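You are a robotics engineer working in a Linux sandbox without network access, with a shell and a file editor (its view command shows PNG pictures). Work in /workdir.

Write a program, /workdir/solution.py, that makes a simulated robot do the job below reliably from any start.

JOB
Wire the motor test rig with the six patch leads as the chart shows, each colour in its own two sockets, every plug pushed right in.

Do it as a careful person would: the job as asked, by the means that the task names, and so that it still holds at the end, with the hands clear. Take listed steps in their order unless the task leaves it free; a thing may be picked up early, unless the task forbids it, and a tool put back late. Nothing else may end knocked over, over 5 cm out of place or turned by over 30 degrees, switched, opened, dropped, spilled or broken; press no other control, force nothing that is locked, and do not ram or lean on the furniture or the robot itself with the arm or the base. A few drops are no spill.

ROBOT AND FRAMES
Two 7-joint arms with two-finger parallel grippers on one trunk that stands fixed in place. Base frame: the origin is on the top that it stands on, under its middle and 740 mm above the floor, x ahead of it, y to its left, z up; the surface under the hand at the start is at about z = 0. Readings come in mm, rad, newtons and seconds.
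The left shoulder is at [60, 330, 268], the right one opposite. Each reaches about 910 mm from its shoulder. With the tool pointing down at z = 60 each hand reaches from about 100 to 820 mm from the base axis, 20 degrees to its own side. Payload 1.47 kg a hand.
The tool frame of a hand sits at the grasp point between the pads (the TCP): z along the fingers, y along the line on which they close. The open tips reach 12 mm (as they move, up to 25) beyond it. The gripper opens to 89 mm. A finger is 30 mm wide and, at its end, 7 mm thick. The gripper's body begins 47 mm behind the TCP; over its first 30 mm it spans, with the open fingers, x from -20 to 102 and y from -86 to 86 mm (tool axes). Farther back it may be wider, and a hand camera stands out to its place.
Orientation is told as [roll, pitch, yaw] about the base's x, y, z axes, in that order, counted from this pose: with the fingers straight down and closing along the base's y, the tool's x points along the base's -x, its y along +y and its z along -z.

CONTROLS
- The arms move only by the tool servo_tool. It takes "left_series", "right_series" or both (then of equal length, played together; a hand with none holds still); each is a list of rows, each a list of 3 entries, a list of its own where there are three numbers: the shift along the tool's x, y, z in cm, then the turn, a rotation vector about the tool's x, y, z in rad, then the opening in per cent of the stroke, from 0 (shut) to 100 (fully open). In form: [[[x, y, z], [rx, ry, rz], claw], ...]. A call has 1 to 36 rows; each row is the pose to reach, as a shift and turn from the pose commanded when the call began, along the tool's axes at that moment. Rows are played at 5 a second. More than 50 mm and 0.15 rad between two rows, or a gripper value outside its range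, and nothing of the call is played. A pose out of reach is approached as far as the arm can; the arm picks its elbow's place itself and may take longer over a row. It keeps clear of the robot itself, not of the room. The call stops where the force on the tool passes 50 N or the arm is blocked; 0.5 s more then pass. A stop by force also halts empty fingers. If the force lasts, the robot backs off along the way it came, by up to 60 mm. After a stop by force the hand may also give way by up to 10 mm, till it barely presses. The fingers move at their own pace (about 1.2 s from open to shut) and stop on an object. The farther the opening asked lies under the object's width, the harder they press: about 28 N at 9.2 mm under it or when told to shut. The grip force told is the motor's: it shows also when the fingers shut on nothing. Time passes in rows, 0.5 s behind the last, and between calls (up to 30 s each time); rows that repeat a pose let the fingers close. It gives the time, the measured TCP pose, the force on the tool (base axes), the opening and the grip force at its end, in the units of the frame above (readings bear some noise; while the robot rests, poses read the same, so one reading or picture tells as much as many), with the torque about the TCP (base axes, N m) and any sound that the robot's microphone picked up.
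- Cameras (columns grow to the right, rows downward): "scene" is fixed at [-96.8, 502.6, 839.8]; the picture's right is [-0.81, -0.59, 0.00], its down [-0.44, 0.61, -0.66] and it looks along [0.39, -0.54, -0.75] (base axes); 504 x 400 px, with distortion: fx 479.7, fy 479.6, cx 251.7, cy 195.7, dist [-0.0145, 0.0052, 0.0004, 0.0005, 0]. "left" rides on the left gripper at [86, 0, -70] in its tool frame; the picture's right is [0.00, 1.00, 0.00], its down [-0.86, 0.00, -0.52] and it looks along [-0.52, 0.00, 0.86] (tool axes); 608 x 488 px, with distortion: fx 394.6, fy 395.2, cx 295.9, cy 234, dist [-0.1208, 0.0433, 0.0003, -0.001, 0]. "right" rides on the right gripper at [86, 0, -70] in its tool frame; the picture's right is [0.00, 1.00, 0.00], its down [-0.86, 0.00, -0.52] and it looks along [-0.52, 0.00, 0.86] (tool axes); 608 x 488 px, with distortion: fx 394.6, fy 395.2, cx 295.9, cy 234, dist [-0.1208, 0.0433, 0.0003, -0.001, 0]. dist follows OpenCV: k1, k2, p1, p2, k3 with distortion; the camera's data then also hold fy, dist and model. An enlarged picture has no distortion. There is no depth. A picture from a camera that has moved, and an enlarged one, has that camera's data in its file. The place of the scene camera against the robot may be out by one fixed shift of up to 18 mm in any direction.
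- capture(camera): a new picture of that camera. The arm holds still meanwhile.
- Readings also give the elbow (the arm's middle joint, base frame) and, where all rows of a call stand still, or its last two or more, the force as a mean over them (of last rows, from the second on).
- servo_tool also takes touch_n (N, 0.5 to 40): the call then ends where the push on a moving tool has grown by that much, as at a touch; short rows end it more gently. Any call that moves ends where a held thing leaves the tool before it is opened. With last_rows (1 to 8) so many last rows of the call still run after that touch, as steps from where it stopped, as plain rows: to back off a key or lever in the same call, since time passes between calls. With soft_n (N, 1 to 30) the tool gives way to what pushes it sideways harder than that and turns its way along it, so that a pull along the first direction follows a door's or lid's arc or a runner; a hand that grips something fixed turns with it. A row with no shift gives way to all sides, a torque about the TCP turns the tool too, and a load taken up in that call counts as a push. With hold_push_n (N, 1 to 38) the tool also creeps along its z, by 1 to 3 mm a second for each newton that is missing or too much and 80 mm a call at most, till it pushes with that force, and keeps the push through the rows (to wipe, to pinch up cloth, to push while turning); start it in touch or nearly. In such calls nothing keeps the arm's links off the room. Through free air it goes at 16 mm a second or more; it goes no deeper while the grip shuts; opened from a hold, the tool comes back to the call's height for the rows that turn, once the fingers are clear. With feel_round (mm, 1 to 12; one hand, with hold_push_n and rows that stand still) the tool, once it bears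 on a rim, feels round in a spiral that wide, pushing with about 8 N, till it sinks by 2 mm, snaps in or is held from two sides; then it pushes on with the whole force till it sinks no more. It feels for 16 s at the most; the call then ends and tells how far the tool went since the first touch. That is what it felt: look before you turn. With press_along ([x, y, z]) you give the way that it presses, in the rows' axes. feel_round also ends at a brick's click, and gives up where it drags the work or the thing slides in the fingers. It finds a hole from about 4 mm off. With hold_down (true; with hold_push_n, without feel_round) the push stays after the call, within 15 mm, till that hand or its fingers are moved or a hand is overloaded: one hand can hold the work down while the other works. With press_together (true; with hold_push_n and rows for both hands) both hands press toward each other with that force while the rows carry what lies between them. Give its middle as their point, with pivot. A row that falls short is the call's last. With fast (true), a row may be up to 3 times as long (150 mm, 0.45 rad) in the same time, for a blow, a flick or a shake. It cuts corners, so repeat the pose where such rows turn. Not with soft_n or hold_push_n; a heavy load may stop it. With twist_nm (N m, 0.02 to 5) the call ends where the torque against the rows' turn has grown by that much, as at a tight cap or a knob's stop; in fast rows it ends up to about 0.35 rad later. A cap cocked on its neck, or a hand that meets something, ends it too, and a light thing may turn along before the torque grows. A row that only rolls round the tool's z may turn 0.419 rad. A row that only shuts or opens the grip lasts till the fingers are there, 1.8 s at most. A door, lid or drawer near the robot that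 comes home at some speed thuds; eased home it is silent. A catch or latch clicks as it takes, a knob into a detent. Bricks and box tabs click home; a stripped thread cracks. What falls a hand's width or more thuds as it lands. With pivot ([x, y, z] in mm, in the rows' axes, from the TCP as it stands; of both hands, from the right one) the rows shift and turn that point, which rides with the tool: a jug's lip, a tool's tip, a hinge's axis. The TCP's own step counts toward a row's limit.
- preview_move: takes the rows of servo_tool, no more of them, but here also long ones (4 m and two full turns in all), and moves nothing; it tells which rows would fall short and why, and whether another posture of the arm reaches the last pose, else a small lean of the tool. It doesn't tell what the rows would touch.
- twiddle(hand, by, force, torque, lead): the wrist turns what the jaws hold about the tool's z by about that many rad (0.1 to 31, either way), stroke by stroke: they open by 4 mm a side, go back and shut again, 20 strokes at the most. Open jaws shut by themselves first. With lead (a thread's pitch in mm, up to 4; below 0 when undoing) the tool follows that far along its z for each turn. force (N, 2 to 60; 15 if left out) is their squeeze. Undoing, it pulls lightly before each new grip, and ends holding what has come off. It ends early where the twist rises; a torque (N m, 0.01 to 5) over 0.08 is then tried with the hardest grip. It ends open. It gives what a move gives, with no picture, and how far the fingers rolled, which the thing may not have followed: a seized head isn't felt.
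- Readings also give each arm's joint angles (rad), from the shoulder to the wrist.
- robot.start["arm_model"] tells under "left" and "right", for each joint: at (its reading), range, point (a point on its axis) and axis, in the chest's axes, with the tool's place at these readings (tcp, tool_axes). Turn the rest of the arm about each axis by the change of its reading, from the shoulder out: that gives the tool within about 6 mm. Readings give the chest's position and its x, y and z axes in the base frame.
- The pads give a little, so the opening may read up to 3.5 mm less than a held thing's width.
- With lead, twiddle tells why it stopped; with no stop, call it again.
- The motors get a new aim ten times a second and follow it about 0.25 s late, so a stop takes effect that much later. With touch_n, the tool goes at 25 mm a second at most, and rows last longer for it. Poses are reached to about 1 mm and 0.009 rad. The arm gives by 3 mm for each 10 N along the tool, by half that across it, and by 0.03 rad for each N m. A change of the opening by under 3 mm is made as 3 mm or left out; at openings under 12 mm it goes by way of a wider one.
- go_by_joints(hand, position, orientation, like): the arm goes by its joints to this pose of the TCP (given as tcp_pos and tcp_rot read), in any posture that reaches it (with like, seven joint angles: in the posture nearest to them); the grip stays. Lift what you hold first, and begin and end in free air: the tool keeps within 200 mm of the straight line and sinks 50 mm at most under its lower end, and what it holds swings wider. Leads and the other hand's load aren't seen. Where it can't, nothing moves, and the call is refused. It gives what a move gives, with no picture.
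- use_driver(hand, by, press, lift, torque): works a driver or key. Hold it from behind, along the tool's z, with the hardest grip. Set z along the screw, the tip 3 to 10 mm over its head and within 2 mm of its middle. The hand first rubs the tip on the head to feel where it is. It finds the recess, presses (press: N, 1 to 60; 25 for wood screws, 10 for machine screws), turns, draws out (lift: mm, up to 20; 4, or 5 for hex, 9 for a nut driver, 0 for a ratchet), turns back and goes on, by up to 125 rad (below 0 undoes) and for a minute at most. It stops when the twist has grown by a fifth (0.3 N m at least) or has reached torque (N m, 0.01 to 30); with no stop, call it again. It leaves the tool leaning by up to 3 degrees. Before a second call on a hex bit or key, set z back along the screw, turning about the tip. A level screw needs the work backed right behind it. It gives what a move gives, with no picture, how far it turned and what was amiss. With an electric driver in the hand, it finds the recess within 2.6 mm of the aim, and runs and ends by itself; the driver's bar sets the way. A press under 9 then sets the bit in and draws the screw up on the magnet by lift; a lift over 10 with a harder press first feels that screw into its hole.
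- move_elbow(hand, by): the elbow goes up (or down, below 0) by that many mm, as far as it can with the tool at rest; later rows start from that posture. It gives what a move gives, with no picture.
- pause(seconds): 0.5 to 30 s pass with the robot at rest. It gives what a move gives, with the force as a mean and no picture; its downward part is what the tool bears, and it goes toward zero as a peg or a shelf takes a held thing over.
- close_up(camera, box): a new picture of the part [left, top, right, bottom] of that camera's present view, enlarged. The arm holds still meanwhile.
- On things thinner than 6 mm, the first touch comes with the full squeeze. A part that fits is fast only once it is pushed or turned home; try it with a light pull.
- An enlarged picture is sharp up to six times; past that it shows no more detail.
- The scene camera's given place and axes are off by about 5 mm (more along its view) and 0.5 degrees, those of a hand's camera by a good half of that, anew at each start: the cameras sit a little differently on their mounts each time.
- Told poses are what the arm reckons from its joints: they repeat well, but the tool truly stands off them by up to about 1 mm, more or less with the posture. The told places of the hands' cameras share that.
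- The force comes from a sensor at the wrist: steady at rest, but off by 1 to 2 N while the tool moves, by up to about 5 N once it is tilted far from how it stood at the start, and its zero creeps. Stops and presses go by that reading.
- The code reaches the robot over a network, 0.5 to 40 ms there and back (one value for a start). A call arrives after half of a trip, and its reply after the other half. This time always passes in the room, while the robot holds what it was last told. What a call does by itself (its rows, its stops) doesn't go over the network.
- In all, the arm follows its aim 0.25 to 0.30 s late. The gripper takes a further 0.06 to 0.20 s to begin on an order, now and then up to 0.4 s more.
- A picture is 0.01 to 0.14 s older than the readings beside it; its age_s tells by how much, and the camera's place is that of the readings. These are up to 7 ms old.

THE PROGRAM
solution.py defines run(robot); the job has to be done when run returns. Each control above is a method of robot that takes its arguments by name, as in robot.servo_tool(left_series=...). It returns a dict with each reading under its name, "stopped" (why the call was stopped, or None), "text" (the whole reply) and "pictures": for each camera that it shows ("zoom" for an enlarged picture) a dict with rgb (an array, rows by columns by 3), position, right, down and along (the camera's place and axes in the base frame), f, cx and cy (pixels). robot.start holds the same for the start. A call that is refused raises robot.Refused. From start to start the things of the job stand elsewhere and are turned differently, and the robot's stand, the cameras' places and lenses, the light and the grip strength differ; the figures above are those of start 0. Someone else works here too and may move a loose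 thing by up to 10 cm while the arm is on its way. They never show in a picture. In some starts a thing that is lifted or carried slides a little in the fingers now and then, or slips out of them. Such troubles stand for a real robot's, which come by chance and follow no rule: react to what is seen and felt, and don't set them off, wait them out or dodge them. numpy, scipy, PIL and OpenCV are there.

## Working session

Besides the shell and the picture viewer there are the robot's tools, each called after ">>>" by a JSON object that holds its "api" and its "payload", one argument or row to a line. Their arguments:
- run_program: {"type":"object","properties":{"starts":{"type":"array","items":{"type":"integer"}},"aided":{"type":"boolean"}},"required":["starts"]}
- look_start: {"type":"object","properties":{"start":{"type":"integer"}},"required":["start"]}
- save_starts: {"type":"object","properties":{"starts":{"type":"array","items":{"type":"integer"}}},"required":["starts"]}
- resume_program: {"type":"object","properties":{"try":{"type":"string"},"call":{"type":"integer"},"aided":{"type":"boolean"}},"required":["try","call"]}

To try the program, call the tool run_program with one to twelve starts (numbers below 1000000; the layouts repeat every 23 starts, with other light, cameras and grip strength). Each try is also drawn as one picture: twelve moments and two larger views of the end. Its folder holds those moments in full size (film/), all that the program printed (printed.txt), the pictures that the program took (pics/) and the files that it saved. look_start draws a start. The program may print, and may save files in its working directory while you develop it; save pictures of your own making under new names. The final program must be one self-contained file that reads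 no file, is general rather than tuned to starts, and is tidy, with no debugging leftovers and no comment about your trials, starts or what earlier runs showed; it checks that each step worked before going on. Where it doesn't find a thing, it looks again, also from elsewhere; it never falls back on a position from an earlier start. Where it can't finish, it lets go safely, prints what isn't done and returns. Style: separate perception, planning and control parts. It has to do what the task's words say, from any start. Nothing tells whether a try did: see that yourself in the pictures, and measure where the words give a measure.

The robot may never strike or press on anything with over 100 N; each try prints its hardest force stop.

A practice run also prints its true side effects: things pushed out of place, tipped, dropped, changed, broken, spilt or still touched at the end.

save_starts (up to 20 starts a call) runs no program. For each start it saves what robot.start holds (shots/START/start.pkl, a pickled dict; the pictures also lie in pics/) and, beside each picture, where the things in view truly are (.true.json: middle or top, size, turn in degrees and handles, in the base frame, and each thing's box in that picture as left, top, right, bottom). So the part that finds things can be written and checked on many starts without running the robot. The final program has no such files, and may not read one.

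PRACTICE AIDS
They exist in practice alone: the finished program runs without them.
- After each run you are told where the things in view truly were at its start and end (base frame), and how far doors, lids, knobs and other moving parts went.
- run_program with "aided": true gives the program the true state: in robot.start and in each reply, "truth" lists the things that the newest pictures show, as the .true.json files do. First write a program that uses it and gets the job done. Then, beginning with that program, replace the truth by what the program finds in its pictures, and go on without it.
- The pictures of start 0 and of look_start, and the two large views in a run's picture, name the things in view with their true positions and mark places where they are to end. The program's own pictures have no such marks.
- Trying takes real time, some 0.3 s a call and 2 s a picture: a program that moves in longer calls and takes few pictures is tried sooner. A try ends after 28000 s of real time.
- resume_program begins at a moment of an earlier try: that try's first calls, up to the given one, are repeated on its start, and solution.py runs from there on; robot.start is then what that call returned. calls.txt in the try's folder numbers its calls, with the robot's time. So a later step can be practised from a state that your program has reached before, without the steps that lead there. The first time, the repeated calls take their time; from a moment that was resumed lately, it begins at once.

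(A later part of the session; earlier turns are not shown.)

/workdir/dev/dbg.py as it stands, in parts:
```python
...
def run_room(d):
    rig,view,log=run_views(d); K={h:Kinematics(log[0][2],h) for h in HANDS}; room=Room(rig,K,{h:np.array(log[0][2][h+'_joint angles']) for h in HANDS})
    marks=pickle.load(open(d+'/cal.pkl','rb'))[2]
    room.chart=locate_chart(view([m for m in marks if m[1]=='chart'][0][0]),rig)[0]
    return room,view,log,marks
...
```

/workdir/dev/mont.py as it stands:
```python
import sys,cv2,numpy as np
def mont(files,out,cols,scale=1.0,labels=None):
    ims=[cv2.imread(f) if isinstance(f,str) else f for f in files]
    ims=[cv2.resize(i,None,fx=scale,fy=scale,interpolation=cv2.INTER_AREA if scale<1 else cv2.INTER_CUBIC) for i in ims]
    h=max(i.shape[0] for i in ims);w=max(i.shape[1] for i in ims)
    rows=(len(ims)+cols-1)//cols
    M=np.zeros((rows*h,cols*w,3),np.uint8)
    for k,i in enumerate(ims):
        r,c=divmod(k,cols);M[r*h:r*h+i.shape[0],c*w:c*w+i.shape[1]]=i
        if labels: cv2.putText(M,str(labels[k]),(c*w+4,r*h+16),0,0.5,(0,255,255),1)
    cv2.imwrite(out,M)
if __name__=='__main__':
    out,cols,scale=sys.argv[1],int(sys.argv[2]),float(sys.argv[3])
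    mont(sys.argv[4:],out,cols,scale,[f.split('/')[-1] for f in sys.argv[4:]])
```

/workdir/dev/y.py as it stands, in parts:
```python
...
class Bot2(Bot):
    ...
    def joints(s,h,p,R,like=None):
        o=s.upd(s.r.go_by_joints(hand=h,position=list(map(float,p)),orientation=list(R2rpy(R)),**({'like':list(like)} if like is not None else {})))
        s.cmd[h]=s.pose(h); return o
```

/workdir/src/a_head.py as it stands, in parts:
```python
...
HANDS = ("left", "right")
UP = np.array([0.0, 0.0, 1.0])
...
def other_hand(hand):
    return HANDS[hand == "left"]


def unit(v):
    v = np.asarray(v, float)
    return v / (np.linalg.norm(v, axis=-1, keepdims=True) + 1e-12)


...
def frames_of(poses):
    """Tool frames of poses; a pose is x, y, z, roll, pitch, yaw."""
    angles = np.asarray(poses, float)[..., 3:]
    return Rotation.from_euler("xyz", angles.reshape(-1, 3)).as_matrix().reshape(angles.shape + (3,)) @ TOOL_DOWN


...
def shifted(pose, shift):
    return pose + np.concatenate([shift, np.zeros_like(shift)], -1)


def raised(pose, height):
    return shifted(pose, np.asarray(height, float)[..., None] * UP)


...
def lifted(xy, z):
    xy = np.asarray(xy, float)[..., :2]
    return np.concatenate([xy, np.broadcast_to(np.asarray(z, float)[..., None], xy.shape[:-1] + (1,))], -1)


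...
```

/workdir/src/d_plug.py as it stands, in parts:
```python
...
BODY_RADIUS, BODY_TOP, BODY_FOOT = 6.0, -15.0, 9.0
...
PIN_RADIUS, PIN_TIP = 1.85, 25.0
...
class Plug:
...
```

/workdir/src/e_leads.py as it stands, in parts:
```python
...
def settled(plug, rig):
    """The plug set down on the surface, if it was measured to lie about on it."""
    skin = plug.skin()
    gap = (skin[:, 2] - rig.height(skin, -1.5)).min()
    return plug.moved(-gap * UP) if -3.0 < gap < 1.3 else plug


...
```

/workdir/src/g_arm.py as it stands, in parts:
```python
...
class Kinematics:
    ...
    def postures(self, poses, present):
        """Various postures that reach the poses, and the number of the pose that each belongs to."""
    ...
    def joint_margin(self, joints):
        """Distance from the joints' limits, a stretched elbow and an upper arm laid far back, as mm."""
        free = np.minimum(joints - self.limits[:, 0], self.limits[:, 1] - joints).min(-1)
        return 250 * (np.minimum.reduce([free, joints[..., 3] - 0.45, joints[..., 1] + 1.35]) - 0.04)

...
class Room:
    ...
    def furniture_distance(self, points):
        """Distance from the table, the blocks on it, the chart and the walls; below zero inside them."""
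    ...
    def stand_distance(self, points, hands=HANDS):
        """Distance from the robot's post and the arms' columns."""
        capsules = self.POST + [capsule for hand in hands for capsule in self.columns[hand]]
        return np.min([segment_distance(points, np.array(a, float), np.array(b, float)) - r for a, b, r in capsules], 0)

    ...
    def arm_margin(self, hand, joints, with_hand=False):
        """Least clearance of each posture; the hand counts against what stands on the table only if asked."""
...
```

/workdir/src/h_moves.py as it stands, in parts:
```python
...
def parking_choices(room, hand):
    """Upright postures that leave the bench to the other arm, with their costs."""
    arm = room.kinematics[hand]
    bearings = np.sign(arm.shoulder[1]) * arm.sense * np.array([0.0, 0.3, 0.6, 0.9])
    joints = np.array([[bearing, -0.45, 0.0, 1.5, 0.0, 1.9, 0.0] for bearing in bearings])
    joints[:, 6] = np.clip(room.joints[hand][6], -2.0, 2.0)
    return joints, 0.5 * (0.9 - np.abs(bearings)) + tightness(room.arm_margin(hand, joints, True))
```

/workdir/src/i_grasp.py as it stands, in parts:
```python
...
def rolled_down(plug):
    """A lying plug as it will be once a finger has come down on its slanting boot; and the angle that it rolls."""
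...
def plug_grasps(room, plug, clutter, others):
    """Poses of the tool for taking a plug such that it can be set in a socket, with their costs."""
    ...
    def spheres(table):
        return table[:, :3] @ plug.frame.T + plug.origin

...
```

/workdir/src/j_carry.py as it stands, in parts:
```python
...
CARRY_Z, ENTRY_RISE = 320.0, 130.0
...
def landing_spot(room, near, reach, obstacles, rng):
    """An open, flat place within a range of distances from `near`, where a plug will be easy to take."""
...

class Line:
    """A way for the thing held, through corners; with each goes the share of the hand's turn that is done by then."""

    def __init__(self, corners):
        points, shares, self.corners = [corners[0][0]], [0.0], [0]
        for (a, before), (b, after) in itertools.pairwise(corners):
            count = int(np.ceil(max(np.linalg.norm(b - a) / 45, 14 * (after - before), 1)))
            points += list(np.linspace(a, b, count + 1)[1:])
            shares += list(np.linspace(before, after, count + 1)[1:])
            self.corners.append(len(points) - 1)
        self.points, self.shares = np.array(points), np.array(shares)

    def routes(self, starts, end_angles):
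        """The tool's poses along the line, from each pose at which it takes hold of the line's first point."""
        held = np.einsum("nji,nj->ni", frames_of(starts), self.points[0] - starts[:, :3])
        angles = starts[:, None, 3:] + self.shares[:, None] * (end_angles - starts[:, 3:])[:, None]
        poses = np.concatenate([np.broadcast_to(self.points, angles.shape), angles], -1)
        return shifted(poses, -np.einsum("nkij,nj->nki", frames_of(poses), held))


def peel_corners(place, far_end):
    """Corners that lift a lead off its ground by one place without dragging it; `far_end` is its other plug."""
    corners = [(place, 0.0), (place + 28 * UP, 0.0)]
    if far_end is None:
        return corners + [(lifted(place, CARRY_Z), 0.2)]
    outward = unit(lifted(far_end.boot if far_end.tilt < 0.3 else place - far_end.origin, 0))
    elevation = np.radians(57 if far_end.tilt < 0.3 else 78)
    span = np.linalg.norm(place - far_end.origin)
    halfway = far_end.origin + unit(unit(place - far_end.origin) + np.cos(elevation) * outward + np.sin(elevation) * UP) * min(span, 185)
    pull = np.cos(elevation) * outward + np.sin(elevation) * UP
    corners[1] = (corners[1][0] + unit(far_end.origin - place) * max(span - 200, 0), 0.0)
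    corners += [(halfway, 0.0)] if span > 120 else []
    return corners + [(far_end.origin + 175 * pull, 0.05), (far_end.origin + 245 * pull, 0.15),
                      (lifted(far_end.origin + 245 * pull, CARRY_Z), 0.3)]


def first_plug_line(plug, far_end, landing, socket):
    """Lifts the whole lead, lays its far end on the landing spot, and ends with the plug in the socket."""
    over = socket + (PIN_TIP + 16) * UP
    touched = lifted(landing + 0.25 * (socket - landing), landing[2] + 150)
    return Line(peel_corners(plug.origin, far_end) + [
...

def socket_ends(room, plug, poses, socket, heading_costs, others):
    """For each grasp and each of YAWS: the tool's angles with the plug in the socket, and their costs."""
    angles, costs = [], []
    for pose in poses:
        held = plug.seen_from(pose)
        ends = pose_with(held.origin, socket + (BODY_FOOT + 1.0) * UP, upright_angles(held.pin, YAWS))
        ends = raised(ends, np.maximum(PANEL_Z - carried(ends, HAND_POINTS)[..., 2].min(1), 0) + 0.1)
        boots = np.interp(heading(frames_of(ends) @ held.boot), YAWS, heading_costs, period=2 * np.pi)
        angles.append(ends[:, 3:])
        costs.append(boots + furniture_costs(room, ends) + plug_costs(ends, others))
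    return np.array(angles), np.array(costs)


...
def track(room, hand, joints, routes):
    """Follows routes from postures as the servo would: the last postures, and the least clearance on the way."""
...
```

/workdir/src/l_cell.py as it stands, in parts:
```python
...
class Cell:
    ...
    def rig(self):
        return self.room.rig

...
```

```bash
cd /workdir; cat > dev/t2.py <<'E'
exec(open('/workdir/dev/dbg.py').read())
W={'red': ['+12 V', 'IN'], 'black': ['0 V', 'GROUND'], 'white': ['PULSE', 'SPEED'], 'yellow': ['POWER', 'OUT'], 'blue': ['OUT A', 'PLUS'], 'green': ['OUT B', 'MINUS']}
rng=np.random.default_rng(0)
def why(room,h,j):
    arm=room.kinematics[h]; c=arm.spheres(j); r=arm.LINK_RADII; o=other_hand(h)
    f=(room.furniture_distance(c)-r)[:,:15]; s=(room.stand_distance(c)-r)[:,8:15]; oc=room.kinematics[o].spheres(room.joints[o][None])[0]
    ot=(np.linalg.norm(c[:,:,None]-oc,axis=-1)-r[:,None]-r).min((1,2))-15
    lim=np.minimum(j-arm.limits[:,0],arm.limits[:,1]-j)
    return ['furn%d'%f[k].argmin() if f[k].min()<0 else 'stand' if s[k].min()<0 else 'other' if ot[k]<0 else 'lim%d'%(lim[k].argmin()+1) if lim[k].min()<0.04 else 'elbow' if arm.joint_margin(j[k])<0 else 'self' if room.arm_margin(h,j[k:k+1])[0]<0 else 'ok/err' for k in range(len(j))]
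from collections import Counter
for n,ks in ((2,(6,7)),(4,(0,8)),(7,(0,2)),(9,(2,)),(0,(0,))):
    d=f'runs/023_start{n}'; room,view,log,marks=run_room(d); S=room.rig.sockets
    fits=pickle.load(open(d+'/fits.pkl','rb'))
    for k in ks:
        col,o,f,sc,t,idx=fits[k]
        p=rolled_down(settled(Plug(o,f),room.rig))[0]; g,c=plug_grasps(room,p,None,[])
        far=[Plug(x[1],x[2]) for x in fits if x[0]==col and x[1] is not o]; far=far[0] if far else None
        a,b=W[col]; land=landing_spot(room,S[a],(90,160),np.array([S[a],S[b]]),rng); line=first_plug_line(p,far,land,S[a])
        for h in HANDS:
            o_=other_hand(h); room.joints[o_]=parking_choices(room,o_)[0][-1]
            j,nu=room.kinematics[h].postures(g,room.joints[h])
            if not len(j): print(n,col,p.origin.round(),g[0,3:],h,'no postures'); continue
            w=Counter(why(room,h,j)); e,m=track(room,h,j,raised(g[nu,None],np.linspace(0,130,4)*np.ones((len(j),1))))
            print(n,col,p.origin.round(),g[0,3:],h,dict(w),'entry ok',(m>0).sum())
print(room.kinematics['left'].limits.T)
E
python3 dev/t2.py
```

```text
2 white [317. 309.  28.] [ 0.15 -0.7  -1.86] left {'ok/err': 57, 'self': 3} entry ok 51
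2 white [317. 309.  28.] [ 0.15 -0.7  -1.86] right no postures
2 black [485. 237.   8.] [ 0.12 -0.33 -2.62] left {'ok/err': 5, 'furn12': 4} entry ok 5
2 black [485. 237.   8.] [ 0.12 -0.33 -2.62] right no postures
4 yellow [ 308. -316.   27.] [-0.   -0.85  1.05] left no postures
4 yellow [ 308. -316.   27.] [-0.   -0.85  1.05] right {'furn13': 10, 'furn8': 2, 'furn7': 5, 'self': 3, 'ok/err': 6} entry ok 5
4 black [537. 246.   7.] [ 0.   -0.72 -2.8 ] left {'furn12': 10, 'furn13': 11} entry ok 0
4 black [537. 246.   7.] [ 0.   -0.72 -2.8 ] right no postures
7 blue [ 316. -334.   27.] [ 0.   -0.84  1.25] left no postures
7 blue [ 316. -334.   27.] [ 0.   -0.84  1.25] right {'furn13': 20, 'furn8': 1, 'furn7': 5} entry ok 0
7 green [ 368. -347.   26.] [ 0.   -0.8   0.84] left no postures
7 green [ 368. -347.   26.] [ 0.   -0.8   0.84] right {'furn13': 10, 'furn7': 9, 'self': 3, 'ok/err': 5} entry ok 5
9 blue [ 340. -339.   26.] [ 0.   -0.64 -0.03] left {'other': 18, 'stand': 6} entry ok 0
9 blue [ 340. -339.   26.] [ 0.   -0.64 -0.03] right {'self': 5, 'ok/err': 3} entry ok 0
0 yellow [ 226. -319.   28.] [-0.    0.    3.13] left {'other': 72, 'stand': 34, 'ok/err': 8} entry ok 0
0 yellow [ 226. -319.   28.] [-0.    0.    3.13] right {'ok/err': 11, 'furn6': 5} entry ok 3
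[[-3.05 -2.02 -3.05 -0.05 -3.05 -1.66 -3.05]
 [ 3.05  2.06  3.05  3.16  3.05  3.11  3.05]]
```

```bash
cd /workdir; python3 - <<'E'
s=open('src/j_carry.py').read()
a=s.index('class Line:'); b=s.index('def socket_ends(')
s=s[:a]+'''class Line:
    """A way for the thing held. A corner is a place, the share of the hand's yaw that is done by then, and
    the hand's slant there: -1 as it took hold, 0 upright, 1 as it is to end."""

    def __init__(self, corners):
        corners = np.array([np.r_[corner] for corner in corners], float)
        steps, self.corners = [corners[0]], [0]
        for a, b in itertools.pairwise(corners):
            count = int(np.ceil(max(np.linalg.norm((b - a)[:3]) / 45, 14 * (b - a)[3], 4 * (b - a)[4], 1)))
            steps += list(np.linspace(a, b, count + 1)[1:])
            self.corners.append(len(steps) - 1)
        self.points, self.shares, self.slants = np.split(np.array(steps), [3, 4], 1)

    def routes(self, starts, end_angles):
        """The tool's poses along the line, from each pose at which it takes hold of the line's first point."""
        held = np.einsum("nji,nj->ni", frames_of(starts), self.points[0] - starts[:, :3])
        first, last = starts[:, None, 3:], end_angles[:, None]
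        angles = np.concatenate([np.maximum(-self.slants, 0) * first[..., :2] + np.maximum(self.slants, 0) * last[..., :2],
                                 first[..., 2:] + self.shares * (last - first)[..., 2:]], -1)
        poses = np.concatenate([np.broadcast_to(self.points, angles.shape), angles], -1)
        return shifted(poses, -np.einsum("nkij,nj->nki", frames_of(poses), held))


def peel_corners(place, far_end):
    """Corners that lift a lead off its ground by one place without dragging it; `far_end` is its other plug.

    A plug that stands in a hole of the rack is drawn out slantwise, in line with its boot and pin, lest it wedge."""
    if far_end is None:
        return [(place, 0, -1), (place + 28 * UP, 0, -1), (lifted(place, CARRY_Z), 0.2, 0)]
    span, standing = np.linalg.norm(place - far_end.origin), far_end.tilt < 0.3
    outward = unit(place - far_end.origin)
    pull = unit(unit(lifted(far_end.boot if standing else outward, 0)) + (1.55 if standing else 4.0) * UP)
    corners = [(place, 0, -1), (place + 28 * UP - outward * np.clip(span - 195, 0, 8), 0, -1)]
    if span > 120:
        corners.append((far_end.origin + unit(outward + pull) * min(span, 185), 0, -0.5))
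    return corners + [(far_end.origin + 175 * pull, 0.05, 0), (far_end.origin + 245 * pull, 0.15, 0),
                      (lifted(far_end.origin + 245 * pull, CARRY_Z), 0.3, 0)]


def socket_corners(socket):
    return [(socket + (PIN_TIP + 16) * UP, 1, 1), (socket + BODY_FOOT * UP, 1, 1)]


def first_plug_line(plug, far_end, landing, socket):
    """Lifts the whole lead, lays its far end on the landing spot, and ends with the plug in the socket."""
    return Line(peel_corners(plug.origin, far_end) + [
        (lifted(landing, CARRY_Z), 1, 0.3), (landing + 195 * UP, 1, 0.6),
        (lifted(landing + 0.25 * (socket - landing), landing[2] + 150), 1, 0.8), (socket + 70 * UP, 1, 1)]
        + socket_corners(socket))


def within_reach(point, partner):
    """The nearest place to a point that the cable of a seated plug allows."""
    offset = point - partner.origin
    return partner.origin + offset * min(1.0, 172 / np.linalg.norm(offset))


def second_plug_line(plug, partner, socket):
    """Keeps within the cable's reach of the seated partner, and ends with the plug in the socket."""
    high = within_reach(lifted(plug.origin + 0.15 * (partner.origin - plug.origin), 135), partner)
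    return Line([(plug.origin, 0, -1), (plug.origin + 25 * UP, 0, -1), (high, 0.1, -0.2),
                 (within_reach(lifted(socket, 135), partner), 1, 0.6)] + socket_corners(socket))


'''+s[b:]
open('src/j_carry.py','w').write(s)
E
(python3 dev/t.py 0 2 4 & python3 dev/t.py 7 9 11; wait) | sort -n | sed 's/ ([-0-9,]*)//g'
```

```text
0 [330. -15.] yel 0.0+0.8>-/2.9 | gre 1.2+1.1>-/5.0 | blu 1.0+0.9>-/3.5 | blu 1.1+1.1>-/4.6 | yel 0.1+0.8>-/1.3 | red - | whi 0.0+0.1>1.1/- | bla 2.6+1.5>4.8/- | red 1.0+0.2>4.6/- | whi 0.0+0.1>0.3/- | bla - 14
2 [329. -16.] yel 1.0+1.0>-/2.3 | blu - | blu - | yel - | bla 0.8+1.3>2.4/- | red - | whi 0.7+0.2>4.7/- | bla 2.6+1.4>-/- | red - | whi - 6
4 [332. -16.] yel 1.5+1.0>-/- | blu 0.9+1.3>-/3.2 | yel - | blu 1.1+1.0>-/3.3 | red - | bla 0.8+1.3>2.4/- | whi - | red - | bla 1.3+1.2>-/- 3
7 [330. -15.] blu 1.6+1.1>-/- | blu 1.6+1.0>-/3.2 | gre 1.5+1.3>-/5.0 | yel - | gre - | red - | bla 0.6+1.0>1.8/- | whi 0.5+0.1>1.4/- | red - | bla - | whi - 5
9 [329. -66.] blu - | yel 0.2+0.8>-/1.9 | blu 1.8+1.1>-/- | yel 0.7+0.9>-/3.4 | red 0.0+0.0>0.5/- | bla 2.6+1.5>4.6/5.5 | whi 1.5+0.4>3.2/- | red 0.0+0.0>0.7/- | bla - | whi - 8
11 [ 330. -115.] yel 0.0+0.8>-/2.4 | blu - | blu 2.6+1.5>-/5.3 | yel 0.0+0.8>-/1.2 | whi - | red 1.7+0.3>2.4/4.1 | bla 1.7+1.5>4.1/- | whi 1.6+0.4>3.1/2.9 | red 1.6+0.2>2.9/3.2 | bla - 7
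```

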